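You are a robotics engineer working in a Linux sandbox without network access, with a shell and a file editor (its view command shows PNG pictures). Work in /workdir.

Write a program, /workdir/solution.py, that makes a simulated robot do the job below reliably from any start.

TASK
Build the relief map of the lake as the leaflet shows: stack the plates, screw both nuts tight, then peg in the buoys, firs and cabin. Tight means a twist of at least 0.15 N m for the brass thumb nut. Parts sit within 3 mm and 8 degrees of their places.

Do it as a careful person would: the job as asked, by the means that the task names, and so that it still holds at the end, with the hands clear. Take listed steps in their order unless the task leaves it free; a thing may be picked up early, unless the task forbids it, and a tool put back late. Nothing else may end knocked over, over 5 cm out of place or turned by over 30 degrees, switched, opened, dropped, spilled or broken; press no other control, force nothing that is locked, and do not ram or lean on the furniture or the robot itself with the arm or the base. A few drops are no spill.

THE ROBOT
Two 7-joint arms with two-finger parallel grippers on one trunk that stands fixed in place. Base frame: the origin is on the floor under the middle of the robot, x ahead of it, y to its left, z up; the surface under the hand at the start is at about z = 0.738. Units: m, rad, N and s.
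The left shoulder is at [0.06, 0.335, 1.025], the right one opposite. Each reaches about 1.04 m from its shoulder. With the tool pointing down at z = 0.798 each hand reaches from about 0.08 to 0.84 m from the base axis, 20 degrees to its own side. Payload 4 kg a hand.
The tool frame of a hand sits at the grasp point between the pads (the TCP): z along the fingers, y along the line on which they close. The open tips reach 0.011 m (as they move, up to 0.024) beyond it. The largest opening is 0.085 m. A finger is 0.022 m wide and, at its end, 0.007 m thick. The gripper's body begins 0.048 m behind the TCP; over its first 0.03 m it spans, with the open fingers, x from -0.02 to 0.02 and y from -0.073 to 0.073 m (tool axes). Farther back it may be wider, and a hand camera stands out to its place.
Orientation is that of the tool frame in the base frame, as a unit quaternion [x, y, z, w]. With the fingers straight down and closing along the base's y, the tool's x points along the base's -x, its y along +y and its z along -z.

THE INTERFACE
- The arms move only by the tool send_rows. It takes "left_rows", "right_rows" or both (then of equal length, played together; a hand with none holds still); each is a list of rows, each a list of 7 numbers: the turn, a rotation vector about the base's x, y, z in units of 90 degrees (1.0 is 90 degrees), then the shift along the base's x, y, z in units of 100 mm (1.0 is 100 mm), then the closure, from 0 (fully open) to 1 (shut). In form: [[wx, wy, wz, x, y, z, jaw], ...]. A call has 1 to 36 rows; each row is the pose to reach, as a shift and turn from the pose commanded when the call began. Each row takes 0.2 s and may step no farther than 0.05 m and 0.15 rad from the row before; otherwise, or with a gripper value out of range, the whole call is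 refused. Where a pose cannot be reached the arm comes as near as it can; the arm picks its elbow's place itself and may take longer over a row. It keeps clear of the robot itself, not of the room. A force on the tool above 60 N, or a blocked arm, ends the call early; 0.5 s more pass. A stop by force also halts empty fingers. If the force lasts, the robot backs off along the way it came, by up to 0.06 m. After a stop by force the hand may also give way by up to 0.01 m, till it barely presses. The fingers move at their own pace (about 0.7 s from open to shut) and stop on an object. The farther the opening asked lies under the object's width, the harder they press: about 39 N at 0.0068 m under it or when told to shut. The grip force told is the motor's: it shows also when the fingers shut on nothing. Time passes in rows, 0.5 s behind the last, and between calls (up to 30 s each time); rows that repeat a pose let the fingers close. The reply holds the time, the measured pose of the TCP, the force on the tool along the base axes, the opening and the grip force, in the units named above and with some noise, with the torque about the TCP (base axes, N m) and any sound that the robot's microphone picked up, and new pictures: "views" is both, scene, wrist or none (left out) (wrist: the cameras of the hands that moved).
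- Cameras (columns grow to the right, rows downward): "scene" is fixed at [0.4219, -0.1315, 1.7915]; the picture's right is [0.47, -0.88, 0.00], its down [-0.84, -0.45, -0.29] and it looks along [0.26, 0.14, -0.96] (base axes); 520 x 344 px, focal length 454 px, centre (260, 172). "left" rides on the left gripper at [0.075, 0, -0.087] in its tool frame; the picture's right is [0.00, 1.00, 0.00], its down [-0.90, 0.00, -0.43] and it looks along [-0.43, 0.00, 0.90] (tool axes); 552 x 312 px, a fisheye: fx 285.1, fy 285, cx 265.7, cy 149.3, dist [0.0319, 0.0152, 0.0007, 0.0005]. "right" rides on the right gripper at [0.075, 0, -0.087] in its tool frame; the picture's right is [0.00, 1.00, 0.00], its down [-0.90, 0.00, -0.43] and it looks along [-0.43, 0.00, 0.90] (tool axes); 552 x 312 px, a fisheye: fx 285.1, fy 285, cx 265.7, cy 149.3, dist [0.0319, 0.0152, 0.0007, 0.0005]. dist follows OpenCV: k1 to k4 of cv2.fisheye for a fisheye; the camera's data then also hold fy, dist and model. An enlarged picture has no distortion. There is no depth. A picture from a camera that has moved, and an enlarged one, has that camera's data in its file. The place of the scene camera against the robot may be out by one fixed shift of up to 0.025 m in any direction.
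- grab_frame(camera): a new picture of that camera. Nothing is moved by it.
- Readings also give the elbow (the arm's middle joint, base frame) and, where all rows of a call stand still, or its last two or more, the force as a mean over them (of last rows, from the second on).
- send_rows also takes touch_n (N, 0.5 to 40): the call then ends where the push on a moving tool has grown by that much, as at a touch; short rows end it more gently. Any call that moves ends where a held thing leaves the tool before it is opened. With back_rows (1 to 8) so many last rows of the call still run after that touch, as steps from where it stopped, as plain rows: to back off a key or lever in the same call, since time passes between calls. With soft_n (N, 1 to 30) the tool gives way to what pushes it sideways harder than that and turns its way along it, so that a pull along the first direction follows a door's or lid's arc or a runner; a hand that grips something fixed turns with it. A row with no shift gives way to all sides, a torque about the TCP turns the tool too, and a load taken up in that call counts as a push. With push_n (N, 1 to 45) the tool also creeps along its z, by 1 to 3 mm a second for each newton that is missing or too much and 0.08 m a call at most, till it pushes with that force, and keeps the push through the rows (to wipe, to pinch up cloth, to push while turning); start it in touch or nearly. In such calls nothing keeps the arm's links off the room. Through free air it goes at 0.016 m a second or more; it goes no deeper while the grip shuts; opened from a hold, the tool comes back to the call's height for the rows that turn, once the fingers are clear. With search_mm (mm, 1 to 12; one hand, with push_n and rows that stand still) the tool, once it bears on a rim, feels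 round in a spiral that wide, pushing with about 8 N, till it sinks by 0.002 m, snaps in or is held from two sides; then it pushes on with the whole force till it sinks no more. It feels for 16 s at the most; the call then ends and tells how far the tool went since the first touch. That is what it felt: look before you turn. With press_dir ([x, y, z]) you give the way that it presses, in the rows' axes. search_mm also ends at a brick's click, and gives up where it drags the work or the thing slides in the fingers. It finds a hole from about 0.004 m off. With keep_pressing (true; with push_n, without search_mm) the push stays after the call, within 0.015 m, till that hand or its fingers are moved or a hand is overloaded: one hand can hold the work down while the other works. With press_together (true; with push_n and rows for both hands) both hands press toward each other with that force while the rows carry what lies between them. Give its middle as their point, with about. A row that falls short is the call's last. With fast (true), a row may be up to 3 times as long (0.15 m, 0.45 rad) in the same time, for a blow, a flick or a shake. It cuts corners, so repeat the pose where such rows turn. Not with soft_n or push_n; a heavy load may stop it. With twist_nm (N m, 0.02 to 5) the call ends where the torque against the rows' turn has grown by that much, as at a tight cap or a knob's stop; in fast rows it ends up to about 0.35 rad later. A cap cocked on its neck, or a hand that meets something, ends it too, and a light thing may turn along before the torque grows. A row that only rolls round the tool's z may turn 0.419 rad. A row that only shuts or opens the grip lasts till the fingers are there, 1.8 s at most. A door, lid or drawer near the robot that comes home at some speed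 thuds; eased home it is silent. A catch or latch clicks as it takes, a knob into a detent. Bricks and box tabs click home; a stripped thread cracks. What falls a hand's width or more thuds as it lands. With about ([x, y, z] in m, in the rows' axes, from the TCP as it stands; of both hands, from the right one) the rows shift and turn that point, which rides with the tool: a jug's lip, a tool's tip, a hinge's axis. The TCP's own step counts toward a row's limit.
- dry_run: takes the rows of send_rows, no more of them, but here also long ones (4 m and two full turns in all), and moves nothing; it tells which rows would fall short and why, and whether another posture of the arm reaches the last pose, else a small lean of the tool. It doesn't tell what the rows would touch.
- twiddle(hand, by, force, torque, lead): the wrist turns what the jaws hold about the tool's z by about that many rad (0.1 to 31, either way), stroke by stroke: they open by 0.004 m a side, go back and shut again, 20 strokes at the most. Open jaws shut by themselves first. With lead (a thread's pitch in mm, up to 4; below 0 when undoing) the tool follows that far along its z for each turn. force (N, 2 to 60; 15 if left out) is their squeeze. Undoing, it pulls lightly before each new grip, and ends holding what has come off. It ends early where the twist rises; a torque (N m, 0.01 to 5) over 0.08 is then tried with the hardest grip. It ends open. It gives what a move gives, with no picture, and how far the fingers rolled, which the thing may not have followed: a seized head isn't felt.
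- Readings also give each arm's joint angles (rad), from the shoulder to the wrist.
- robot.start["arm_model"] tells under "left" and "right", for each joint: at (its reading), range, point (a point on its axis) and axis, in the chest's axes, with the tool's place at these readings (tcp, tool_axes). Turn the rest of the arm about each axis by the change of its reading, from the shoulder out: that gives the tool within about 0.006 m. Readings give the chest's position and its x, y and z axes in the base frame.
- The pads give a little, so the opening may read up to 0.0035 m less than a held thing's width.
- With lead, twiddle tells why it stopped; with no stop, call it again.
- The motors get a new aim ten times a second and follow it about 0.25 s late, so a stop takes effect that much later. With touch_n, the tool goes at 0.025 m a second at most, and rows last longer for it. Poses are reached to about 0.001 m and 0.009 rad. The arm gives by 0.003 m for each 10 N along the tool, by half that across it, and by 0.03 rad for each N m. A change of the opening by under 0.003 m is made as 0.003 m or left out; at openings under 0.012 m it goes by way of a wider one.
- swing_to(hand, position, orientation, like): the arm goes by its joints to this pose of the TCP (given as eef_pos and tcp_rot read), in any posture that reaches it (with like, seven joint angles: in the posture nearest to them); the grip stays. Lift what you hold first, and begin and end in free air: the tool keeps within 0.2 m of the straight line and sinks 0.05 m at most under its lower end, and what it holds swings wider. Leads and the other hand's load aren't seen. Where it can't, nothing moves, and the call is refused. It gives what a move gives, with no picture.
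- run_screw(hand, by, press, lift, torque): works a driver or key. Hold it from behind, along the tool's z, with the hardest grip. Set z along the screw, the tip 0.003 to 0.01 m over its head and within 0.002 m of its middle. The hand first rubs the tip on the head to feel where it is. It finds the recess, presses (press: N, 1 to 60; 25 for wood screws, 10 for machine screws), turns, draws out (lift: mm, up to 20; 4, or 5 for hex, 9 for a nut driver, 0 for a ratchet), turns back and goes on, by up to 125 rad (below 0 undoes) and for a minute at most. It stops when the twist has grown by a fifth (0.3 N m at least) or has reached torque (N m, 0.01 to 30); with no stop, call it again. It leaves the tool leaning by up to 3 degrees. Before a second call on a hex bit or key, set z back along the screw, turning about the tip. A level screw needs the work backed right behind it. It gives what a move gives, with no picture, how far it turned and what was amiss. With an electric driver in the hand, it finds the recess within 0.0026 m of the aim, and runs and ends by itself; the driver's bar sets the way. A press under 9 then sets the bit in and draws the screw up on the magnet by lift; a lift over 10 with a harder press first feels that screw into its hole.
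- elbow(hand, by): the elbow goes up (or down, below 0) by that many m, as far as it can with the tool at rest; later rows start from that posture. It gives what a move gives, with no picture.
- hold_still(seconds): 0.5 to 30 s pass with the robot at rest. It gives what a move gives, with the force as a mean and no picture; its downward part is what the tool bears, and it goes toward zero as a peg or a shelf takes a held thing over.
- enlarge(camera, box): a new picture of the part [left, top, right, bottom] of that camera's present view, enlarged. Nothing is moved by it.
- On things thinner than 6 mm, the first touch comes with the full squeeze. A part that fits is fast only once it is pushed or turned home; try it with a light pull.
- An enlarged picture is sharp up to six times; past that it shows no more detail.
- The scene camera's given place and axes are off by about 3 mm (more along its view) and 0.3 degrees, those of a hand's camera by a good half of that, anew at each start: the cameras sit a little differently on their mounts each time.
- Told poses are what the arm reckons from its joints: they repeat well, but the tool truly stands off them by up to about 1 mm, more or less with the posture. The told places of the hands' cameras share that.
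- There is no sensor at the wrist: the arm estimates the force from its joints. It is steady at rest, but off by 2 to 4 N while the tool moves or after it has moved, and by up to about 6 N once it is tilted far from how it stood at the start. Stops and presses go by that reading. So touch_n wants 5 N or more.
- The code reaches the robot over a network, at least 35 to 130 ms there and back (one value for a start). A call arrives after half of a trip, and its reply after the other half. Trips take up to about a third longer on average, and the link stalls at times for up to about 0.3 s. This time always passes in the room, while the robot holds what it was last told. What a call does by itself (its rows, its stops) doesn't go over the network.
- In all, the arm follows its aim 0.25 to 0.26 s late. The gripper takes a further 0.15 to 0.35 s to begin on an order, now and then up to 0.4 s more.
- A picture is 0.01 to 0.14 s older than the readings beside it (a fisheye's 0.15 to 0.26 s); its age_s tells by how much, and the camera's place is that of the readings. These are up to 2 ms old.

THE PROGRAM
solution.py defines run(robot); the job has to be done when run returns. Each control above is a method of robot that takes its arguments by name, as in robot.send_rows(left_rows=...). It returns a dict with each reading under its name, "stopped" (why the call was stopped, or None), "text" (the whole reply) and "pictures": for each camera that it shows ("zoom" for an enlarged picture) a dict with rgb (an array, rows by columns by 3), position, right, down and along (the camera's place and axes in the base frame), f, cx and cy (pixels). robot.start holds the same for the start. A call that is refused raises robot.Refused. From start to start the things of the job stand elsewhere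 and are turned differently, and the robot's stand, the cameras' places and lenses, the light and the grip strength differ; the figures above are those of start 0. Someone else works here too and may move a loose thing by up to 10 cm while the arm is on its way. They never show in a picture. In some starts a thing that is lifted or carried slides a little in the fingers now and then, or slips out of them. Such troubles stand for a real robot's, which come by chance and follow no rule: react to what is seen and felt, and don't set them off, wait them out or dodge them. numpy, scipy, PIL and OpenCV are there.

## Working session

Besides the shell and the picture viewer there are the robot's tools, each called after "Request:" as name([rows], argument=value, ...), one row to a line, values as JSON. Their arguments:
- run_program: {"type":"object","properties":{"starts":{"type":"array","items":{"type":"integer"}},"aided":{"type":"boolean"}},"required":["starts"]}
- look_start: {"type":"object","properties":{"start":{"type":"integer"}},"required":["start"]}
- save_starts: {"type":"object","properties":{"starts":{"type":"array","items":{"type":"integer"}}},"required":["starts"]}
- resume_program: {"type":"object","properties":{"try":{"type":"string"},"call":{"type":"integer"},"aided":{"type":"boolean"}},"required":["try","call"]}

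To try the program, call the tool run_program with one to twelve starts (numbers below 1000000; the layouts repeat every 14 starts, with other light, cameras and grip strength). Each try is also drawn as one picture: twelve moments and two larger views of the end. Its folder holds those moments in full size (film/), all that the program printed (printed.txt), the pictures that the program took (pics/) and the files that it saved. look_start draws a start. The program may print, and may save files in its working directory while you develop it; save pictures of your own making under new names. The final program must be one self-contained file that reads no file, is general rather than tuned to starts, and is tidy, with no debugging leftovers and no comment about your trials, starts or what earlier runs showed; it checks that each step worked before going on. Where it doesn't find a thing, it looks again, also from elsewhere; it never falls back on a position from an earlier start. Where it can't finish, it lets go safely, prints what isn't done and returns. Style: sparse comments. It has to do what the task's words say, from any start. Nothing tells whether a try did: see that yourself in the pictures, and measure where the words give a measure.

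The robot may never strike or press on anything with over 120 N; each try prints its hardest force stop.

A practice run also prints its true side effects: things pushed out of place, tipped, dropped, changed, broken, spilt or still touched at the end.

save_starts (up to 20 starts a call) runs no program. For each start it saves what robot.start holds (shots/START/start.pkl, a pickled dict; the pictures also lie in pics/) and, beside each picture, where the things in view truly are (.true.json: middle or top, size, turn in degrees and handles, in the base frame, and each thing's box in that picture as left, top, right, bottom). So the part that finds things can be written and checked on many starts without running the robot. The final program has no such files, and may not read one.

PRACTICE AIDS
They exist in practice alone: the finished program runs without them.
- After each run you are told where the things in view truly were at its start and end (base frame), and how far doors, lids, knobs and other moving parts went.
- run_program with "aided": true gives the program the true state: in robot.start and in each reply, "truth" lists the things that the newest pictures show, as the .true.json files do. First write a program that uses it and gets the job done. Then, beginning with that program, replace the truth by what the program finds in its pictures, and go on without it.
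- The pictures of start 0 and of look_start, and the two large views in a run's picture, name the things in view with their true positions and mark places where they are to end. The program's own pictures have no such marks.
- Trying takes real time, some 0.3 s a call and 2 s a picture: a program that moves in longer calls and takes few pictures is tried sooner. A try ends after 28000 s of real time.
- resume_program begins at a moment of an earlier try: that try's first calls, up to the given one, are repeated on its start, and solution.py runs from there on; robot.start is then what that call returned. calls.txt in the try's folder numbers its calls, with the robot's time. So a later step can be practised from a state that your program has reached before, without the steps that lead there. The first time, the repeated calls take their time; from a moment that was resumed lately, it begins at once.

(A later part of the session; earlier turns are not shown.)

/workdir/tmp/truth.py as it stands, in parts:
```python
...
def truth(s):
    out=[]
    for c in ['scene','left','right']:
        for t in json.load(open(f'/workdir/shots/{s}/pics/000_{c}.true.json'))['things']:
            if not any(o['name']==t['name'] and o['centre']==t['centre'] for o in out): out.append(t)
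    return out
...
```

```bash
cd /workdir && cat src/f_plan.py src/g_job.py
```

```text
SLACK = 8 * MM
RELEASE = 5 * MM


@dataclass
class Grip:
    """A thing's pose in the tool frame, and its width between the fingers."""
    hold: np.ndarray
    width: float
    cost: float = 0.0
    thing: Thing = None


@dataclass
class Target:
    """Poses, in a board's frame, any of which will do; entry is the height there at which the thing meets its seat."""
    board: Thing
    poses: np.ndarray
    costs: np.ndarray = 0.0
    entry: float = None
    turning: bool = False

    def in_world(self):
        return self.board.pose @ self.poses if self.board else self.poses


@dataclass
class Plan:
    cost: float
    arm: Arm
    grip: Grip
    source: np.ndarray
    target: Target
    choice: int


def twins(kind, T):
    """The poses in which a thing looks the same as at T."""
    step = 360 if kind in PLATES else 180 if kind == "cabin" else 15
    if step == 15 and tilt_of(T) > 3 * DEG:
        T = T @ pose(R=rot(z=np.arctan2(T[2, 1], T[2, 0])))
    return np.array([T @ pose(R=rot(z=degrees * DEG)) for degrees in range(0, 360, step)])


def lean_cost(degrees):
    return (degrees / 45) ** 2


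def part_grips(kind):
    low, high, widths = GRIP_BANDS[kind]
    for (spin, width), angle in itertools.product(widths.items(), range(-180, 180, 5)):
        R = tool_axes(0, angle * DEG).T @ rot(z=spin * DEG)
        tip = tip_depth(width * MM) / MM
        for x, inset in itertools.product((-8, -4, 0, 4, 8), range(-3, 7)):
            foot = np.array([x, 0, tip - inset]) - R[:, 2] * (low + high) / 2
            band = foot + np.outer(np.linspace(low, high, 60), R[:, 2])
            contact = (high - low) * np.mean((abs(band[:, 0]) < 10.5) & (band[:, 2] < tip))
            if contact > 3.8:
                yield Grip(pose(foot * MM, R), width * MM, (6 / contact) ** 2 + (x / 16) ** 2)


def plate_grips(name):
    """One finger in the lake and the other on the outer edge."""
    for quarter in range(4):
        side = rot(z=quarter * 90 * DEG)
        shore = SHORES[name] @ side[:2, :2]
        half = HALF_SIZE[name][1 - quarter % 2]
        near = shore[np.roll(shore, -1, 0)[:, 0] > shore[:, 0]]
        near = near[np.argsort(near[:, 0])]
        for along in np.arange(near[0, 0] + 13, near[-1, 0] - 11, 5):
            rims = half + np.interp([along - 11, along + 11], *near.T)
            width, slope = rims.max(), np.ptp(rims) / 22
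            if width > 72 or slope > 0.13:
                continue
            tip = tip_depth(width * MM) / MM
            pad = box(np.linspace(-11, 11, 23), [0], tip - np.arange(20))
            for heading, lean, lift in itertools.product((0, 180), range(-40, 50, 5), (1, 2)):
                R = tool_axes(heading * DEG, lean * DEG)
                points = pad @ R.T
                height = lift - points[:, 2].min()
                sunk = points[points[:, 2] + height < 8, 0]
                tool = pose(np.array([along - (sunk.min() + sunk.max()) / 2, width / 2 - half, height]) * MM, R)
                cost = 3 * slope + (along / 35) ** 2 + 0.3 * (quarter % 2) + lean_cost(lean) + 0.4 * lift
                yield Grip(inverse(pose(R=side) @ tool), width * MM, cost)


@cache
def grips_of(kind):
    grips = list(plate_grips(kind) if kind in PLATES else part_grips(kind))
    return grips, np.array([inverse(grip.hold) for grip in grips])


def undersides(boxes, spacing):
    """Points on those faces of the hand's boxes that can look down."""
    points = []
    for sides in boxes:
        x, y, z = (np.linspace(*ends, int(np.ptp(ends) / spacing) + 2) for ends in sides)
        points += [box(x, y, z[-1:]), box(sides[0], y, z[:-1])]
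    return np.vstack(points) * MM


@cache
def hand_points(millimetres):
    fingers = finger_boxes(millimetres * MM)
    return undersides(fingers[:4], 3.6), np.r_[undersides(fingers[4:] + BODY_BOXES[:4], 13), undersides(BODY_BOXES[4:], 30)]


class Planner:
    """Chooses grips and ways for one thing among all the others."""

    def __init__(self, world, arms, thing=None):
        self.world, self.arms, self.thing = world, arms, thing
        self.heights = world.heights(without=thing)

    @staticmethod
    def padded(heights):
        return [cv2.dilate(heights, kernel) + above * MM for kernel, above in
                ((np.ones((3, 3), np.uint8), 0.5), (disc(3), 0.9), (disc(5), 0.9), (disc(9), 5))]

    @cached_property
    def round_goal(self):
        return self.padded(self.heights)

    @cached_property
    def round_source(self):
        """Next to the thing, the height at which it was seen counts for more than that of its support."""
        heights = self.heights.copy()
        foot = np.vstack(self.thing.bulk)[:, 2].min()
        heights[abs(heights - foot) < 2.5 * MM] = foot
        if self.thing.kind in PLATES:
            for solid in self.thing.bulk:
                self.world.grid.cover(heights, solid)
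        return self.padded(heights)

    def crowding(self, maps, tools, openings):
        """A cost for how near each tool pose comes to other things; infinite where it touches."""
        hands = [hand_points(round(opening / MM)) for opening in openings]
        fingers, body = apply_each(tools, np.vstack([hand[0] for hand in hands])), apply_each(tools, hands[-1][1])
        hits = [(self.world.grid.read(image, points) > points[..., 2]).any(1)
                for image, points in zip(maps, (fingers, fingers, fingers, body))]
        return np.where(hits[0] | hits[3], np.inf, 0.8 * hits[1] + 0.3 * hits[2])

    @staticmethod
    def effort(arm, tools_on_thing, poses):
        """The cost of reaching the thing, for each grip and each of its poses."""
        upward = np.einsum("pi,gij->gpj", poses[:, 2, :3], tools_on_thing[:, :3, :3])
        lean = np.arctan2(upward[..., 0], -upward[..., 2]) / DEG
        grip, place = np.nonzero((abs(upward[..., 1]) < 0.25) & (lean > -51) & (lean < 62))
        costs = np.full(lean.shape, np.inf)
        if len(grip):
            costs[grip, place] = arm.strain(poses[place] @ tools_on_thing[grip]) + 0.5 * lean_cost(lean[grip, place] - 5)
        return costs

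    def cheapest(self, maps, tools, costs, openings):
        """The least of the costs once crowding is added, and its index."""
        best = (np.inf, None)
        order = np.argsort(costs)[:np.isfinite(costs).sum()]
        for begin in range(0, len(order), 12):
            batch = order[begin:begin + 12]
            if costs[batch[0]] >= best[0]:
                break
            totals = costs[batch] + self.crowding(maps, tools[batch], openings)
            if totals.min() < best[0]:
                best = (totals.min(), batch[np.argmin(totals)])
        return best

    def transfer(self, target, start=None, limit=np.inf):
        """The best way to bring the thing to the target in one go, or None."""
        grips, tools = grips_of(self.thing.kind)
        sources, goals = twins(self.thing.kind, self.thing.pose if start is None else start), target.in_world()
        maps = self.round_source if start is None else self.round_goal
        best = None
        for arm in self.arms:
            taking, placing = self.effort(arm, tools, sources), self.effort(arm, tools, goals) + target.costs
            if target.turning:
                placing = maximum_filter1d(placing, 7, axis=1, mode="wrap")
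            bounds = taking.min(1) + placing.min(1) + [grip.cost for grip in grips]
            for index in np.argsort(bounds):
                if bounds[index] >= limit:
                    break
                grip, tool = grips[index], tools[index]
                first, source = self.cheapest(maps, sources @ tool, taking[index], [grip.width + SLACK])
                if grip.cost + first + placing[index].min() >= limit:
                    continue
                second, goal = self.cheapest(self.round_goal, goals @ tool, placing[index],
                                             [grip.width, grip.width + RELEASE])
                if grip.cost + first + second < limit:
                    limit = grip.cost + first + second
                    best = Plan(limit, arm, grip, sources[source] @ tool, target, goal)
        return best

    def placing(self, arm, target):
        """Which of the target's poses suits the thing as it is held, or None."""
        tool, goals, width = inverse(arm.load.hold), target.in_world(), arm.load.width
        costs = self.effort(arm, tool[None], goals)[0] + target.costs
        return self.cheapest(self.round_goal, goals @ tool, costs, [width, width + RELEASE])[1]

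    def free_poses(self, turns):
        """Poses in which the thing, turned in one of these ways, would lie on the bare table with room round it."""
        world, kind = self.world, self.thing.kind
        room = cv2.distanceTransform(world.tabletop & (self.heights < world.table + MM), cv2.DIST_L2, 3) * MM
        points = box(np.linspace(-0.1, 0.1, 15), np.linspace(-0.07, 0.07, 11), [0]) if kind in PLATES else SHAPES[kind].points
        poses = np.array([shifted(T, (x, y, 0)) for T in [resting(kind, R, np.zeros(2), world.table) for R in turns]
                          for x in np.arange(0.33, 0.8, 0.03) for y in np.arange(-0.39, 0.4, 0.03)])
        return poses[world.grid.read(room, apply_each(poses, points)).min(1) > (0.015 if kind in PLATES else 0.03)]

    def detour(self, target, stations, limit):
        """The first leg of the best way by one of the stations, or None."""
        best, found = None, 0
        for station in stations:
            second = self.transfer(target, station.in_world()[0], limit - 0.5)
            first = second and self.transfer(station, limit=limit - second.cost)
            if first:
                best, limit = first, first.cost + second.cost
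            found += best is not None
            if found > 15:
                break
        return best

    def safe_height(self, arm, path):
        """The height of the tool at which hand and load clear everything along a path."""
        heights = cv2.dilate(np.maximum(self.heights, self.world.table + 0.047), np.ones((31, 31), np.uint8))
        points = [*hand_points(round(arm.opening / MM)), *hand_points(round((1 - arm.jaw) * FULL_OPENING / MM))]
        if arm.load:
            bulk = [apply(arm.load.hold, solid) for solid in BULK[arm.load.thing.kind]]
            points += bulk + [solid.mean(0) for solid in bulk]
        path = np.array(path)
        points = apply_each(path, np.vstack(points))
        return (self.world.grid.read(heights, points) - points[..., 2] + path[:, 2:3, 3]).max() + 0.015
def words(kind):
    return kind + (" plate" if kind in PLATES else " buoy" if kind in BUOYS else "")


def hole_target(board, kind, holes):
    """A part in one of these holes, or near enough to drop the rest of the way."""
    top = THICKNESS[board.kind]
    options = [(T, short * 0.25) for hole in holes for short in (0, 2.5)
               for T in twins(kind, pose((hole[0] * MM, hole[1] * MM, top - PIN + short * MM)))]
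    return Target(board, *map(np.array, zip(*options)), entry=top)


class Job:
    def __init__(self, robot):
        readings = dict(robot.start)
        self.robot = robot
        self.arms = [Arm(robot, side, readings) for side in ("left", "right")]
        self.world = World(table=0.738)
        self.calibrated, self.tight = set(), set()
        self.random = np.random.default_rng(0)

    def planner(self, thing=None):
        return Planner(self.world, self.arms, thing)

    # Moving and looking

    def travel(self, arm, goal, above=0.0):
        """Rises, and crosses over to stand at least so far above the goal."""
        safe = self.planner(arm.load and arm.load.thing).safe_height(arm, [arm.aim] + arm.route(goal))
        if arm.aim[2, 3] < safe - 5 * MM:
            arm.move(shifted(arm.aim, (safe - arm.aim[2, 3]) * UP), 0.02)
        goal = shifted(goal, max(safe - goal[2, 3], above) * UP)
        try:
            arm.glide(arm.route(goal))
        except Trouble:
            if arm.readings["stopped"]:
                raise
        if not close_to(arm.pose, goal, 3 * MM, 1.5 * DEG) or abs(arm.joints[::2]).max() > 2.9:
            arm.swing(shifted(goal, 0.04 * UP))
            arm.move(goal)

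    def park(self, arm):
        rest = pose((0.3, 0.42 * arm.sign, 1.03), tool_axes(0))
        if not close_to(arm.aim, rest, 0.01, 3 * DEG):
            self.travel(arm, rest)

    def engage(self, arm):
        for other in self.arms:
            if other is not arm:
                self.park(other)

    def sweep(self, arm, side):
        """Pictures of one half of the table."""
        pictures = []
        arm.set_opening(FULL_OPENING, wait=False)
        for ahead, lean in ((0.56, 10), (0.75, 20), (0.37, 10)):
            station = pose((ahead, side * arm.sign, 1.07), tool_axes(0, lean * DEG))
            if arm in self.calibrated:
                self.travel(arm, station)
            else:
                arm.swing(station)
                arm.move(station)
                arm.calibrate()
                self.calibrated.add(arm)
            pictures += [arm.picture(-0.8, 0.06, -0.3), arm.picture(-0.06, 0.8, -0.3)]
        views = [arm.view(picture) for picture in pictures]
        self.park(arm)
        return views

    def survey(self):
        """Finds everything, from further viewpoints if need be; gives what stays unseen."""
        views = []
        for side in (0.3, 0.16, 0.5):
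            for arm in sorted(self.arms, key=lambda arm: arm.sign * arm.pose[1, 3]):
                views += self.sweep(arm, side)
            lost = self.world.update(views)
            if not lost:
                break
        return lost

    def look_twice(self, arm, tool, point, radius):
        """Views from either side, above a tool pose."""
        views = []
        for side in (0.03, -0.03):
            self.travel(arm, shifted(tool, side * tool[:3, 1] * [1, 1, 0]), 0.05)
            views.append(arm.look(point, radius))
        return views

    def inspect(self, arm, tool, thing):
        self.engage(arm)
        arm.set_opening(FULL_OPENING, wait=False)
        if thing.kind in PLATES:
            self.world.refine_board(thing, self.look_twice(arm, tool, thing.centre, 0.13))
        else:
            self.world.refine_part(thing, self.look_twice(arm, tool, thing.centre, 0.05))

    # Choosing

    def rack_holes(self, part):
        rack = self.world.boards.get("rack")
        taken = [other.centre for other in self.world.loose if other is not part]
        return [hole for hole in ([RACK_SLOT] if part.kind == "cabin" else RACK_HOLES) if rack and part.kind != "nut"
                and all(np.linalg.norm(apply(inverse(rack.pose), point)[:2] / MM - hole) > 25 for point in taken)]

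    def stations(self, thing):
        """Places where a thing can be put down to be gripped anew."""
        stations = []
        if thing.kind not in PLATES:
            stations = [hole_target(self.world.boards["rack"], thing.kind, [hole]) for hole in self.rack_holes(thing)]
        if stations and thing.upright:
            return stations
        rest = np.eye(3) if thing.upright else thing.pose[:3, :3]
        turns = [rot(z=degrees * DEG) @ rest for degrees in range(0, 360, 15)]
        poses = self.random.permutation(self.planner(thing).free_poses(turns))[:150]
        return stations + [Target(None, twins(thing.kind, T)) for T in poses]

    def plan(self, thing, target):
        planner = self.planner(thing)
        plan = planner.transfer(target)
        if plan is None or plan.cost > 4.5:
            plan = planner.detour(target, self.stations(thing), plan.cost - 0.5 if plan else np.inf) or plan
        if plan is None:
            raise Trouble(f"no way to grip the {words(thing.kind)}")
        return plan

    # Taking and putting

    def take(self, thing, plan):
        arm, grip, tool = plan.arm, plan.grip, plan.source
        self.engage(arm)
        arm.set_opening(grip.width + SLACK, wait=False)
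        self.travel(arm, tool, 0.04)
        arm.move(tool, 0.005, touch_n=12)
        view = arm.look(thing.centre, SHAPES[thing.kind].radius + 0.012)
        seen, quality = self.fit_near_hand(thing.kind, thing.pose, view, 0.05 * DEG)
        if quality < 0.4 or not close_to(seen, thing.pose, 3 * MM, 6 * DEG):
            raise Trouble(f"the {words(thing.kind)} has moved")
        if thing.kind not in PLATES:
            sideways = tool[:3, 1] * ((apply(seen, SHAPES[thing.kind].centre) - tool[:3, 3]) @ tool[:3, 1])
            if np.linalg.norm(sideways) > 0.5 * MM:
                arm.move(shifted(tool, sideways))
        hold = inverse(arm.pose) @ seen @ inverse(thing.pose) @ tool @ grip.hold
        arm.set_opening(0)
        if abs(arm.opening - grip.width) > 4.5 * MM:
            raise Trouble(f"the fingers missed the {words(thing.kind)}")
        if thing.kind not in PLATES:
            hold[1, 3] = 0
        arm.load = Grip(hold, arm.opening, thing=thing)

    @staticmethod
    def fit_near_hand(kind, guess, view, swivel):
        """One view tells little about a small part's distance, so that is kept."""
        if kind in PLATES:
            return fit(SHAPES[kind], guess, [view], 5 * MM, [3 * MM] * 3 + [3 * DEG] * 3)
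        ray, across = apply(guess, SHAPES[kind].centre) - view.eye, view.tool[:3, 1]
        ray /= np.linalg.norm(ray)
        return fit(SHAPES[kind], guess, [view], 3 * MM, [2 * MM, MM, 0.05 * MM, 0.3 * DEG, swivel, 0.3 * DEG],
                   np.c_[np.cross(across, ray), across, ray])

    def check_hold(self, arm):
        """Sees how the load sits in the fingers; tells whether it has stayed as it was."""
        load, thing = arm.load, arm.load.thing
        thing.pose = arm.pose @ load.hold
        view = arm.look(thing.centre, SHAPES[thing.kind].radius + 0.012)
        thing.pose, quality = self.fit_near_hand(thing.kind, view.tool @ load.hold, view,
                                                 (0.1 if thing.kind == "nut" else 2) * DEG)
        if quality < 0.4 or arm.opening < load.width - 4 * MM:
            raise Trouble(f"the {words(thing.kind)} has slipped")
        before, load.hold = load.hold, inverse(view.tool) @ thing.pose
        return close_to(before, load.hold, 1.5 * MM, (1.5 if thing.kind in PLATES else 4) * DEG)

    def fetch(self, thing, target):
        """Takes a thing up so that it can go to the target, by way of other places if need be."""
        for _ in range(4):
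            plan = self.plan(thing, target)
            self.inspect(plan.arm, plan.source, thing)
            plan = self.planner(thing).transfer(plan.target) or self.plan(thing, target)
            self.take(thing, plan)
            if plan.target is target:
                return plan
            self.put(plan)
        raise Trouble(f"no good grip on the {words(thing.kind)}")

    def bring(self, plan):
        """Carries the load over its place and takes a close look at both."""
        arm, target, load = plan.arm, plan.target, plan.arm.load
        goal = target.in_world()[plan.choice]
        tool = goal @ inverse(load.hold)
        views = self.look_twice(arm, tool, goal[:3, 3], 0.12) if target.board else self.travel(arm, tool)
        if not self.check_hold(arm):
            plan.choice = self.planner(load.thing).placing(arm, target)
            if plan.choice is None:
                raise Trouble(f"the {words(load.thing.kind)} has slid too far")
        if target.board:
            self.world.refine_board(target.board, views, [apply(load.hold, solid) for solid in BULK[load.thing.kind]])

    def enter(self, plan, depth):
        """Lowers the load so far into its seat, feeling for it round the place seen; gives the seated tool pose."""
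        arm, target, load = plan.arm, plan.target, plan.arm.load
        goal = target.in_world()[plan.choice]
        rim = target.entry - target.poses[plan.choice, 2, 3]
        depth = min(depth, rim)
        for offset in ((0, 0), (0, 0), (1.5, 0), (-1.5, 0), (0, 1.2), (0, -1.2), (3, 0), (-3, 0)):
            tool = goal @ inverse(load.hold)
            tool = shifted(tool, rot(z=heading_of(tool))[:, :2] @ offset * MM)
            if arm.aim[2, 3] > tool[2, 3] + rim + 0.01:
                self.travel(arm, tool, rim + 0.015)
            arm.move(shifted(tool, (rim + 4 * MM) * UP), 0.005, touch_n=12)
            if not self.check_hold(arm):
                continue
            short = arm.press(shifted(tool, (rim - depth) * UP), 1.2 * MM, 10)
            if self.check_hold(arm) and short < 0.35 * depth:
                return tool
            arm.move(shifted(tool, (rim + 4 * MM) * UP))
            self.check_hold(arm)
        raise Trouble(f"the {words(load.thing.kind)} does not go in")

    def release(self, arm):
        load = arm.load
        load.thing.pose = arm.pose @ load.hold
        arm.set_opening(load.width + RELEASE)
        arm.load = None
        arm.move(shifted(arm.aim, 0.05 * UP), 0.012)

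    def put(self, plan):
        arm, target, thing = plan.arm, plan.target, plan.arm.load.thing
        self.bring(plan)
        if target.board:
            tool = self.enter(plan, 6 * MM)
            if thing.kind in PLATES:
                arm.press(tool, 3 * MM, 12)
        else:
            tool = target.poses[plan.choice] @ inverse(arm.load.hold)
            self.travel(arm, tool)
            arm.move(shifted(tool, 4 * MM * UP), 0.005, touch_n=12)
            arm.press(shifted(tool, -MM * UP), MM, 6)
        self.release(arm)
        if target.board:
            thing.pose = shifted(target.in_world()[plan.choice], (target.poses[0] - target.poses[plan.choice])[2, 3] * UP)

    # The steps

    def clear_away(self, part):
        self.put(self.fetch(part, hole_target(self.world.boards["rack"], part.kind, self.rack_holes(part))))

    def in_the_way(self, plate):
        """The loose parts on or by a plate and the base."""
        grid = self.world.grid
        image = np.zeros(grid.shape, np.float32)
        for solid in plate.bulk + self.world.boards["base"].bulk:
            grid.cover(image, solid)
        image = cv2.dilate(image, disc(5))
        return [part for part in self.world.loose if grid.read(image, np.vstack(part.bulk)).any()]

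    def stack(self, plate):
        world, base = self.world, self.world.boards["base"]
        for part in self.in_the_way(plate):
            self.clear_away(part)
        target = Target(base, pose(sum(THICKNESS[name] for name in world.stack) * UP)[None], entry=POST_TOP)
        plan = self.fetch(plate, target)
        self.put(plan)
        self.inspect(plan.arm, shifted(plan.arm.aim, -0.05 * UP), plate)
        if not close_to(plate.pose, target.in_world()[0], 2.5 * MM, 1.5 * DEG):
            raise Trouble(f"the {words(plate.kind)} does not lie flat on the stack")
        world.stack.append(plate.kind)

    def build(self):
        for name in PLATES[len(self.world.stack) - 1:]:
            self.stack(self.world.boards[name])


def run(robot):
    job = Job(robot)
    print(job.survey())
    job.build()
```

```bash
cd /workdir && cat exp/dev.py exp/r1.py exp/r2.py exp/see.py exp/seel.py n.sh; ls runs exp tmp
```

```text
import pickle, time, traceback, sys
np.set_printoptions(suppress=True, linewidth=220)
LOG = {'views': [], 'fits': [], 'n': 0, 'calls': 0, 'txt': [], 'states': []}
def note(*a):
    LOG['txt'].append(f"#{LOG['calls']} " + ' '.join(str(x) for x in a))
def mm(v): return np.round(np.array(v) / MM, 1).tolist()
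def dpose(A, B): return f"d{mm(A[:3,3]-B[:3,3])} r{np.round(rotvec(A[:3,:3]@B[:3,:3].T)/DEG,1).tolist()}"
_call = Arm.call
def call(self, control, **k):
    LOG['calls'] += 1
    r = _call(self, control, **k)
    h = self.side
    if control == 'enlarge':
        r['pictures']['zoom']['n'] = LOG['n']; LOG['n'] += 1
    else:
        rows = k.get(h + '_rows')
        note('  .', h[0], control if not rows else f'rows{len(rows)}', {a: b for a, b in k.items() if isinstance(b, (int, float))} or '', 't', r.get('time'),
             mm(self.pose[:3, 3]), 'F', r.get(h + '_wrist_force'), 'T', r.get(h + '_ft_torque'), 'w', round(self.opening / MM, 1), r.get(h + '_grasp_force'), r['stopped'] or '')
        if control == 'twiddle' or r['stopped'] or 'push_n' in k: note('  . TEXT', r['text'][:r['text'].find('time:')][:500], {a: b for a, b in r.items() if a not in self.robot.start})
    return r
Arm.call = call
_init = View.__init__
def init(self, picture, *a):
    _init(self, picture, *a)
    self.id = len(LOG['views'])
    LOG['views'].append(({k: v for k, v in picture.items() if k != 'rgb'}, a, LOG['calls']))
View.__init__ = init
_fit = fit
def fit(shape, guess, views, *a, **k):
    T, q = _fit(shape, guess, views, *a, **k)
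    name = next((n for n, s in SHAPES.items() if s is shape), 'pads')
    by = sys._getframe(1).f_code.co_name
    if by != 'explain':
        note('  : fit', len(LOG['fits']), by, name, [v.id for v in views], f'q{q:.2f}', dpose(T, guess))
        LOG['fits'].append((name, guess, T, [v.id for v in views], a, k))
    return T, q
fit = fit
def desc(x):
    if isinstance(x, Thing): return f"{x.kind}@{np.round(x.pose[:3,3]/MM).astype(int).tolist()}" + ('' if x.upright else f'tilt{tilt_of(x.pose)/DEG:.0f}')
    if isinstance(x, Plan):
        G = x.target.in_world()[x.choice or 0] @ inverse(x.grip.hold)
        o = lambda T: f"h{heading_of(T)/DEG:.0f} l{np.arctan2(T[2,0],-T[2,2])/DEG:.0f}"
        return f"[{x.arm.side} c{x.cost:.1f} g{x.grip.cost:.1f} w{x.grip.width/MM:.0f} {o(x.source)} -> {x.target.board.kind if x.target.board else 'table'} {np.round(G[:2,3]/MM).astype(int).tolist()} {o(G)}]"
    if isinstance(x, (list, tuple)): return '(' + ','.join(desc(y) for y in x) + ')'
    if isinstance(x, float): return f'{x:.4f}'
    return str(x) if isinstance(x, (str, bool, int, np.bool_)) else ''
def trace(cls, name, before=False, state=False):
    if not hasattr(cls, name): return
    f = getattr(cls, name)
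    def g(self, *a, **k):
        if before: note(name.upper(), *map(desc, a))
        t = time.process_time()
        r = f(self, *a, **k)
        if not before: note(' ' + name, *map(desc, a), '=', desc(r), f'{time.process_time()-t:.0f}s')
        if state:
            note('  : state', len(LOG['states']))
            LOG['states'].append((LOG['calls'], __import__('zlib').compress(pickle.dumps(dict(
                w={k: v for k, v in vars(self.world).items() if k not in ('boards', 'loose', 'fitted')},
                boards={k: v.pose for k, v in self.world.boards.items()}, loose=[(p.kind, p.pose) for p in self.world.loose],
                fitted={k: (p.kind, p.pose) for k, p in self.world.fitted.items()}, tight=self.tight,
                arms=[{k: getattr(a, k) for k in ('told_mount', 'mount', 'balance', 'aim', 'jaw')} | {'lens': {k: v for k, v in a.lens.items() if k != 'rgb'}} for a in self.arms])))))
        if name == 'survey': note(' world', round(self.world.table, 4), *map(desc, list(self.world.boards.values()) + self.world.loose))
        return r
    setattr(cls, name, g)
for n in ('stack', 'clear_away', 'screw', 'peg', 'take', 'recover'): trace(Job, n, before=True, state=n != 'take')
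trace(Job, 'survey', state=True)
for n in ('plan',): trace(Job, n)
trace(Arm, 'press'); trace(World, 'refine_part')
_tinit = Trouble.__init__
def tinit(self, *a): _tinit(self, *a); note('TROUBLE', *a)
Trouble.__init__ = tinit
def restore(job, blob):
    S = pickle.loads(__import__('zlib').decompress(blob)); w = job.world; vars(w).update(S['w'])
    w.boards = {k: Thing(k, T) for k, T in S['boards'].items()}; w.loose = [Thing(*p) for p in S['loose']]; w.fitted = {k: Thing(*p) for k, p in S['fitted'].items()}
    job.tight = S['tight']
    for a, d in zip(job.arms, S['arms']): vars(a).update(d); a.lens['rgb'] = np.zeros((312, 552, 3)); job.calibrated.add(a)
def logged(f):
    def run(robot):
        try: f(robot)
        except Exception: print(traceback.format_exc()[-150:]); note(*[f"{f.name}:{f.lineno}" for f in traceback.extract_tb(sys.exc_info()[2])], repr(sys.exc_info()[1]))
        finally:
            pickle.dump(LOG, open('log.pkl', 'wb')); open('notes.txt', 'w').write('\n'.join(LOG['txt']) + '\n')
    return run
if 'run' in globals(): run = logged(run)
def mark(self): pass
Job.mark=mark; trace(Job,'mark',state=True)
def go(job):
    w=job.world; base=w.boards['base']
    nut=min([p for p in w.loose if p.kind=='nut'],key=lambda p:p.pose[0,3])
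    job.put(job.fetch(nut,Target(None,twins('nut',pose((.42,0.0,w.table))))))
    job.mark()
    t=Target(base,twins('nut',pose(np.r_[POSTS[0],44]*MM)),entry=POST_TOP,turning=True)
    g,tl=grips_of('nut'); keep=[i for i,x in enumerate(g) if x.hold[2,2]<-.9999 and abs(x.hold[0,3])<1e-4]
    old=globals()['grips_of']; globals()['grips_of']=lambda k:([g[i] for i in keep],tl[keep])
    plan=job.fetch(nut,t); a=plan.arm; job.bring(plan)
    tool=t.in_world()[plan.choice]@inverse(a.load.hold); note('seat',mm(tool[:3,3]),mm(a.load.hold[:3,3]))
    job.travel(a,tool,.025); a.move(shifted(tool,.012*UP),.005); job.check_hold(a); a.press(shifted(tool,.003*UP),.001,6); job.check_hold(a)
    for i in range(4):
        r=a.call('twiddle',hand=a.side,by=31,lead=1.0,torque=.25); note(r['text'][:1500])
        a.look(apply(tool,[0,0,.02]),.03)
        if a.pose[2,3]<tool[2,3]+.001: break
def mark(self): pass
Job.mark=mark; trace(Job,'mark',state=True)
def go(job):
    w=job.world; base=w.boards['base']
    for a in job.arms: a.aim=a.pose; a.jaw=1-a.opening/FULL_OPENING
    n1,nut=sorted([p for p in w.loose if p.kind=='nut'],key=lambda p:p.pose[0,3])
    w.loose.remove(n1); n1.pose=base.pose@pose(np.r_[POSTS[0],44]*MM); w.fitted[POSTS[0]]=n1; job.tight.add(POSTS[0])
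    t=Target(base,twins('nut',pose(np.r_[POSTS[1],44]*MM)),entry=POST_TOP,turning=True)
    plan=job.fetch(nut,t); a=plan.arm; job.bring(plan)
    tool=t.in_world()[plan.choice]@inverse(a.load.hold); H=a.load.hold; c=t.in_world()[0][:3,3]
    angs=np.arange(-150,151,5)*DEG; ok=np.isfinite(a.strain(np.array([turned(tool,rot(z=x),c) for x in angs]))); lo,hi=angs[ok].min(),angs[ok].max(); note('seat',lo/DEG,hi/DEG)
    at=lambda x,z: shifted(turned(tool,rot(z=x),c),z*UP)
    job.travel(a,at(hi,0),.025); a.move(at(hi,.012),.005); job.check_hold(a); z=a.press(at(hi,.003),.001,6)+.003; total=0
    def see():
        v=a.look(c,.06); T,q=w.fit_board(w.top,[v],.008,[.005,.005,.001,.001,.001,.1])
        N,q=_fit(SHAPES['nut'],shifted(T@inverse(w.top.pose)@t.in_world()[0],z*UP),[v],.003,[.0002,.0002,.003,.01,.01,.001])
        return f"base {dpose(T,w.top.pose)} nut {mm(N[:3,3]-c)} q{q:.2f}"
    n=0
    for i in range(30):
        f=eased((hi-lo)/(.13 if z>.0015 else .04))
        st=a.follow([at(hi-s*(hi-lo),z-s*(hi-lo)/6283) for s in f],twist_nm=.3 if n<2 else .5)
        did=wrap(heading_of(at(hi,0))-heading_of(a.pose)); total+=did; z=max(z-did/6283,0); rd=a.readings
        o=f"S {did:.2f} {total:.1f} z{z/MM:.1f} F{rd[a.side+'_wrist_force']} Tz{rd[a.side+'_ft_torque'][2]} g{rd[a.side+'_grasp_force']} {(st or '')[11:70]}"
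        a.set_opening(.027); a.load=None; o+=f" open Tz{rd[a.side+'_ft_torque'][2]}"
        a.follow([at(hi-did+s*did,z) for s in eased(did/.13)]+[at(hi,z)]*2); note(o,see() if i%3==0 or st else '')
        n+=bool(st)
        if n>=4: break
        a.set_opening(.0195 if n<2 else 0)
    a.move(shifted(a.aim,.05*UP)); w.loose.remove(nut); nut.pose=t.in_world()[0]; w.fitted[POSTS[1]]=nut; job.tight.add(POSTS[1]); job.mark()
exec(open('/workdir/exp/seel.py').read())
A=[a for a in sys.argv[1:] if a!='L']; r=Run(A[0]); ims=[];lab=[]
SHAPES['pads']=Shape([(p,DARK) for p in pads(FULL_OPENING)])
if A[1][0]=='v':
    for j in eval(A[1][1:]):
        v=r.view(j); F={f[0]:f for f in r.L['fits'] if j in f[3]}; ims.append(overlay(v,[(SHAPES[f[0]],f[2]) for f in F.values()])); lab.append(f'v{j}')
        if 'L' in sys.argv: ims.append(labim(v)); lab.append('')
else:
  for i in eval(A[1]):
    name,g,T,vs,a,k=r.L['fits'][i]; v=r.view(vs[-1]); ims.append(overlay(v,[(SHAPES[name],T)])); lab.append(f'f{i} v{vs[-1]} {name}')
    if 'L' in sys.argv: ims.append(labim(v)); lab.append('')
mont(ims,int(A[2]) if len(A)>2 else min(4,len(ims)),int(A[3]) if len(A)>3 else 350,labels=lab)
import pickle,time,sys,glob,os
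for n in sorted(os.listdir('/workdir/src')): exec(compile(open(f'/workdir/src/{n}').read(),f'src/{n}','exec'))
exec(open('/workdir/exp/dbg.py').read())
from mont import mont
np.set_printoptions(suppress=True,linewidth=200)
pal={'wood':(200,170,120),'purple':(120,0,200),'blue':(0,80,255),'teal':(0,220,220),'green':(100,220,60),'fir':(0,90,0),'red':(255,0,0),'white':(255,255,255),'yellow':(255,255,0),'brass':(255,160,0),'knurl':(255,0,255),'walnut':(110,60,40),'brown':(60,30,0),'patch':(0,0,90),'grey':(110,110,110)}
PAL=np.array([pal.get(c[0],(0,0,0)) for c in COLOURS],'u1')
def mm(v): return np.round(np.array(v)/MM,1).tolist()
def dpose(A,B): return f"d{mm(A[:3,3]-B[:3,3])} r{np.round(rotvec(A[:3,:3]@B[:3,:3].T)/DEG,1).tolist()}"
class Run:
    def __init__(s,r):
        s.dir=r if os.path.isdir(r) else glob.glob('/workdir/runs/%03d_start%s'%(int(r.split('/')[0]),r.split('/')[1]))[0]
        s.L=pickle.load(open(s.dir+'/log.pkl','rb')); s.files=sorted(glob.glob(s.dir+'/pics/*_zoom.png'),key=lambda f:int(os.path.basename(f).split('_')[0]))
    def view(s,i):
        P,a,c=s.L['views'][i]; P=dict(P)
        P['rgb']=cv2.imdecode(s.L['jpg'][P['n']],1) if 'jpg' in s.L else cv2.imread(s.files[P['n']-s.L['n']])[...,::-1]
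        return View(P,*a)
    def refit(s,i):
        name,g,T,vs,a,k=s.L['fits'][i]; return fit(SHAPES[name],g,[s.view(v) for v in vs],*a,**k)
def labim(v): return (PAL[v.labels]*(1-.6*v.hidden[...,None])).astype('u1')
#!/bin/bash
# n.sh RUN/START [level 0|1|2] [from to]
d=$(printf "runs/%03d_start%s" ${1%/*} ${1#*/})
awk -v l=${2:-0} -v a=${3:-0} -v b=${4:-99999} '{n=substr($1,2)+0; if($1!~/^#/)n=p; p=n; if(n<a||n>b)next; if($2=="."&&l<2)next; if($2==":"&&l<1)next; print}' $d/notes.txt | sed 's/, /,/g; s/  */ /g' | cut -c1-${W:-420}
exp:
cal.py
col.py
dbg.py
dev.py
e1.py
e2.py
e3.py
geo.py
geo2.py
hand.py
lab.py
leaf.py
lib0.py
mont.py
p1.py
p2.py
p3.py
prof.py
r1.py
r2.py
see.py
seel.py
tw.py
twl.py

runs:
002_start1
003_start0
004_start0
005_start0
006_start0
006_start1
006_start10
006_start11
006_start12
006_start13
006_start2
006_start3
006_start4
006_start5
006_start6
006_start8
007_start0
008_start0
008_start17
009_start0
010_start0
011_start0
011_start4
011_start9
012_start0
013_start0
014_start0

tmp:
a.png
all.png
b.png
geo.pkl
m.png
m2.png
poses.pkl
s0.png
t.py
t2.py
truth.py
```

View /workdir/start0/pics/000_scene.png

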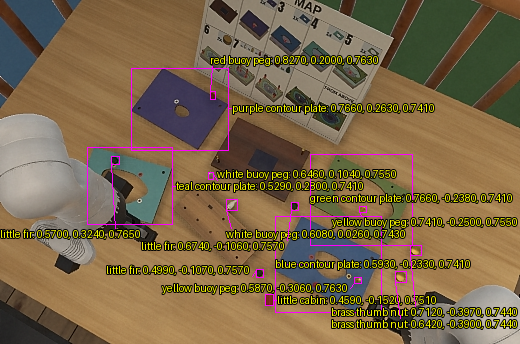

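```bash
cd /workdir && ./n.sh 14/0 0 | cut -c1-260; echo; W=900 ./n.sh 12/0 2 | grep -i -E "twiddle|TEXT" | cut -c1-900
```

```text
#241 plan nut@[711,-397,739] = [right c1.5 g0.7 w21 h-35 l25 -> base [796,-67] h16 l25] 0s
#247 refine_part nut@[713,-396,739] (,) = 1s
#247 TAKE nut@[713,-396,739] [right c1.5 g0.7 w21 h15 l25 -> base [796,-67] h16 l25]
#259 seat -45.0 55.0
#263 press 0.0010 6 = 0.0039 0s
#267 S 1.74 1.7 z6.7 F[0.9,1.3,0.8] Tz-0.11 g38.9 open Tz-0.1 base d[0.5,-1.4,-0.3] r[0.0,0.0,-0.4] nut [-0.2,-1.8,7.3] q0.34
#271 S 1.75 3.5 z6.4 F[0.4,-1.9,0.2] Tz0.03 g17.1 open Tz-0.02 
#275 S 1.75 5.2 z6.1 F[2.2,-1.3,-0.2] Tz-0.08 g36.9 open Tz-0.01 
#280 S 1.75 7.0 z5.8 F[-0.4,-2.3,0.3] Tz0.07 g37.3 open Tz0.0 base d[0.0,-1.7,-0.0] r[-0.0,-0.0,-0.8] nut [-1.3,-2.4,6.7] q0.38
#284 S 1.75 8.7 z5.5 F[2.0,-2.0,1.8] Tz-0.05 g17.8 open Tz-0.01 
#288 S 1.74 10.5 z5.3 F[-0.1,-3.2,0.3] Tz-0.01 g17.5 open Tz0.02 
#293 S 1.75 12.2 z5.0 F[0.4,-2.7,-0.4] Tz-0.05 g4.3 open Tz-0.1 base d[-0.2,-1.8,-0.2] r[0.0,0.0,-0.7] nut [-1.5,-2.5,6.1] q0.43
#297 S 1.74 14.0 z4.7 F[0.4,-1.9,0.3] Tz0.08 g37.0 open Tz-0.03 
#301 S 1.75 15.7 z4.4 F[-1.6,-0.7,0.5] Tz-0.03 g17.9 open Tz-0.12 
#306 S 1.74 17.5 z4.2 F[0.8,-2.5,0.5] Tz0.07 g17.4 open Tz-0.13 base d[-0.1,-1.5,-0.1] r[0.0,-0.0,-0.6] nut [-1.0,-2.0,5.6] q0.36
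#310 S 1.75 19.2 z3.9 F[0.0,-1.2,1.6] Tz-0.11 g4.9 open Tz-0.01 
#314 S 1.75 21.0 z3.6 F[0.0,-1.9,-0.2] Tz-0.02 g4.3 open Tz-0.1 
#319 S 1.75 22.7 z3.3 F[0.1,-2.5,1.0] Tz0.0 g4.0 open Tz-0.02 base d[-0.2,-1.9,0.0] r[0.0,-0.0,-0.8] nut [-1.4,-2.5,5.4] q0.36
#323 S 1.75 24.5 z3.0 F[-0.6,-2.2,0.7] Tz-0.02 g37.6 open Tz-0.03 
#327 S 1.75 26.2 z2.8 F[0.3,-2.0,1.0] Tz0.01 g17.1 open Tz0.01 
#332 S 1.75 28.0 z2.5 F[0.3,-2.3,0.3] Tz0.04 g36.8 open Tz0.01 base d[-0.7,-2.5,-0.0] r[0.0,-0.0,-1.0] nut [-2.3,-3.4,5.0] q0.39
#336 S 1.75 29.7 z2.2 F[0.1,-2.0,0.5] Tz-0.08 g37.0 open Tz0.03 
#340 S 1.75 31.5 z1.9 F[0.8,-2.2,0.2] Tz-0.06 g36.8 open Tz-0.03 
#345 S 1.75 33.2 z1.6 F[0.7,-1.4,-0.3] Tz-0.08 g5.1 open Tz-0.06 base d[-0.3,-2.5,0.1] r[-0.0,-0.0,-0.7] nut [-1.7,-3.1,2.8] q0.55
#349 S 1.75 35.0 z1.4 F[0.7,-2.7,0.6] Tz0.01 g36.7 open Tz0.08 
#354 S 1.74 36.7 z1.1 F[0.0,-2.1,1.4] Tz0.11 g17.6 open Tz0.15 
#360 S 1.74 38.4 z0.8 F[-0.1,-1.4,0.6] Tz0.04 g18.0 open Tz-0.15 base d[-0.7,-1.7,-0.3] r[0.0,0.0,-0.5] nut [-1.8,-2.1,1.6] q0.61
#365 S 1.75 40.2 z0.5 F[-1.6,-1.0,2.5] Tz-0.01 g16.5 open Tz-0.05 
#370 S 0.17 40.4 z0.5 F[1.7,0.2,-0.2] Tz0.18 g3.3 row 6 (right hand): the held thing left the tool; the comma open Tz0.17 base d[-1.4,-1.9,-0.2] r[0.0,-0.0,-1.1] nut [-3.3,-2.8,1.6] q0.65
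#375 S 0.24 40.6 z0.5 F[1.2,1.3,-0.4] Tz-0.07 g1.4 row 8 (right hand): the held thing left the tool; the comma open Tz-0.01 base d[-0.9,-1.8,-0.3] r[0.0,0.0,-0.8] nut [-2.4,-2.5,1.1] q0.50
#380 S 1.36 42.0 z0.3 F[2.3,-0.5,1.1] Tz-0.04 g27.6 row 36 (right hand): the held thing left the tool; the comm open Tz0.03 base d[0.0,0.0,0.0] r[0.0,-0.0,-0.0] nut [-0.0,0.0,0.3] q0.00
#385 S 0.66 42.6 z0.2 F[1.7,1.1,0.7] Tz-0.08 g28.8 row 19 (right hand): the held thing left the tool; the comm open Tz-0.15 base d[-2.4,-9.5,-0.5] r[0.0,0.0,-4.1] nut [-8.8,-13.1,1.4] q0.48
#386 mark = 0s

#261 . l twiddle {'by': 31,'lead': 1.0,'torque': 0.25} t 561.6 [685.9,103.9,814.9] F [-1.4,0.5,0.8] T [-0.17,-0.24,-0.09] w 31.3 0.0 
#261 . TEXT {'fingers rolled': 15.708,'strokes': 6}
#263 . l twiddle {'by': 31,'lead': 1.0,'torque': 0.25} t 633.9 [685.4,104.1,813.4] F [-0.7,-0.1,0.1] T [-0.12,-0.26,-0.05] w 31.5 0.0 
#263 . TEXT {'fingers rolled': 15.708,'strokes': 6}
#265 . l twiddle {'by': 31,'lead': 1.0,'torque': 0.25} t 680.3 [685.5,104.5,812.6] F [-1.3,0.4,-0.2] T [-0.26,-0.39,-0.18] w 31.5 0.1 the twist at the wrist rose to the torque asked for
#265 . TEXT {'fingers rolled': 3.944,'strokes': 5}
#267 . l twiddle {'by': 31,'lead': 1.0,'torque': 0.25} t 691.8 [685.6,104.5,812.7] F [-0.5,0.0,0.0] T [-0.17,-0.14,-0.09] w 31.5 0.0 the twist at the wrist rose to the torque asked for
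#267 . TEXT {'fingers rolled': 0.017,'strokes': 2}
```

```bash
cd /workdir && cat tmp/truth.py; python3 -c "
import sys; sys.path.insert(0,'tmp')
from truth import truth
import numpy as np
t=truth(0)
print(type(t)); 
for x in (t if isinstance(t,list) else t.items()): print(x)
" | cut -c1-260; ls runs/014_start0 runs/014_start0/film
```

```text
import json,numpy as np
def truth(s):
    out=[]
    for c in ['scene','left','right']:
        for t in json.load(open(f'/workdir/shots/{s}/pics/000_{c}.true.json'))['things']:
            if not any(o['name']==t['name'] and o['centre']==t['centre'] for o in out): out.append(t)
    return out
if __name__=='__main__':
  for s in range(14):
    T=truth(s)
    print('---',s,len(T))
    print('; '.join(f"{t['name'].replace(' contour plate','P').replace(' buoy peg','').replace('little ','').replace('brass thumb ','')} {t['centre'][0]:.3f},{t['centre'][1]:.3f},{t['foot_top_z'][0]:.3f}"+(f" y{t['yaw']:.0f}" if 'plate' in t['name'] or 'cabin' in t['name'] else '')+(f" TILT{t['tilt']}" if t['tilt'] else '') for t in T))
<class 'list'>
{'name': 'purple contour plate', 'centre': [0.766, 0.263, 0.741], 'size': [0.2, 0.14, 0.008], 'yaw': -93.0, 'tilt': 0, 'foot_top_z': [0.737, 0.745], 'handles': [[0.72, 0.255, 0.741]], 'box': [131, 68, 228, 150]}
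{'name': 'blue contour plate', 'centre': [0.593, -0.233, 0.741], 'size': [0.2, 0.14, 0.008], 'yaw': -89.0, 'tilt': 0, 'foot_top_z': [0.737, 0.745], 'handles': [[0.542, -0.24, 0.741]], 'box': [275, 216, 381, 312]}
{'name': 'teal contour plate', 'centre': [0.529, 0.28, 0.741], 'size': [0.2, 0.14, 0.008], 'yaw': -78.0, 'tilt': 0, 'foot_top_z': [0.737, 0.745], 'handles': [[0.474, 0.265, 0.741]], 'box': [87, 147, 172, 224]}
{'name': 'green contour plate', 'centre': [0.766, -0.238, 0.741], 'size': [0.2, 0.14, 0.008], 'yaw': -91.0, 'tilt': 0, 'foot_top_z': [0.737, 0.745], 'handles': [[0.703, -0.237, 0.741]], 'box': [310, 154, 412, 245]}
{'name': 'red buoy peg', 'centre': [0.827, 0.2, 0.763], 'size': [0.012, 0.012, 0.034], 'yaw': 18.0, 'tilt': 0, 'foot_top_z': [0.745, 0.78], 'box': [210, 91, 215, 99]}
{'name': 'red buoy peg', 'centre': [0.534, -0.228, 0.763], 'size': [0.012, 0.012, 0.034], 'yaw': 159.0, 'tilt': 0, 'foot_top_z': [0.746, 0.78]}
{'name': 'yellow buoy peg', 'centre': [0.741, -0.25, 0.755], 'size': [0.012, 0.012, 0.034], 'yaw': -12.0, 'tilt': 0, 'foot_top_z': [0.737, 0.772], 'box': [359, 206, 366, 212]}
{'name': 'yellow buoy peg', 'centre': [0.587, -0.306, 0.763], 'size': [0.012, 0.012, 0.034], 'yaw': 55.0, 'tilt': 0, 'foot_top_z': [0.745, 0.78], 'box': [354, 277, 361, 283]}
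{'name': 'white buoy peg', 'centre': [0.646, 0.104, 0.755], 'size': [0.012, 0.012, 0.034], 'yaw': 138.0, 'tilt': 0, 'foot_top_z': [0.737, 0.772], 'box': [208, 172, 213, 179]}
{'name': 'white buoy peg', 'centre': [0.608, 0.026, 0.743], 'size': [0.012, 0.012, 0.034], 'yaw': -106.0, 'tilt': 90, 'foot_top_z': [0.737, 0.75], 'box': [226, 199, 237, 210]}
{'name': 'little fir', 'centre': [0.57, 0.324, 0.765], 'size': [0.016, 0.016, 0.038], 'yaw': -88.0, 'tilt': 0, 'foot_top_z': [0.745, 0.784], 'box': [111, 156, 119, 164]}
{'name': 'little fir', 'centre': [0.499, -0.107, 0.757], 'size': [0.016, 0.016, 0.038], 'yaw': -160.0, 'tilt': 0, 'foot_top_z': [0.737, 0.776], 'box': [256, 269, 263, 277]}
{'name': 'little fir', 'centre': [0.674, -0.106, 0.757], 'size': [0.016, 0.016, 0.038], 'yaw': -1.0, 'tilt': 0, 'foot_top_z': [0.737, 0.776], 'box': [291, 202, 298, 210]}
{'name': 'little cabin', 'centre': [0.459, -0.152, 0.751], 'size': [0.024, 0.018, 0.027], 'yaw': 30.0, 'tilt': 0, 'foot_top_z': [0.737, 0.764], 'box': [265, 294, 273, 305]}
{'name': 'brass thumb nut', 'centre': [0.712, -0.397, 0.744], 'size': [0.021, 0.021, 0.014], 'yaw': -166.0, 'tilt': 0, 'foot_top_z': [0.737, 0.751], 'box': [410, 245, 421, 255]}
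{'name': 'brass thumb nut', 'centre': [0.642, -0.39, 0.744], 'size': [0.021, 0.021, 0.014], 'yaw': 160.0, 'tilt': 0, 'foot_top_z': [0.737, 0.751], 'box': [395, 271, 406, 282]}
runs/014_start0:
calls.txt
film
film.png
log.pkl
notes.txt
pics
printed.txt
solution.py

runs/014_start0/film:
00_692s.png
01_728s.png
02_768s.png
03_768s.png
04_810s.png
05_853s.png
06_898s.png
07_946s.png
08_998s.png
09_998s.png
10_1051s.png
11_1068s.png
```

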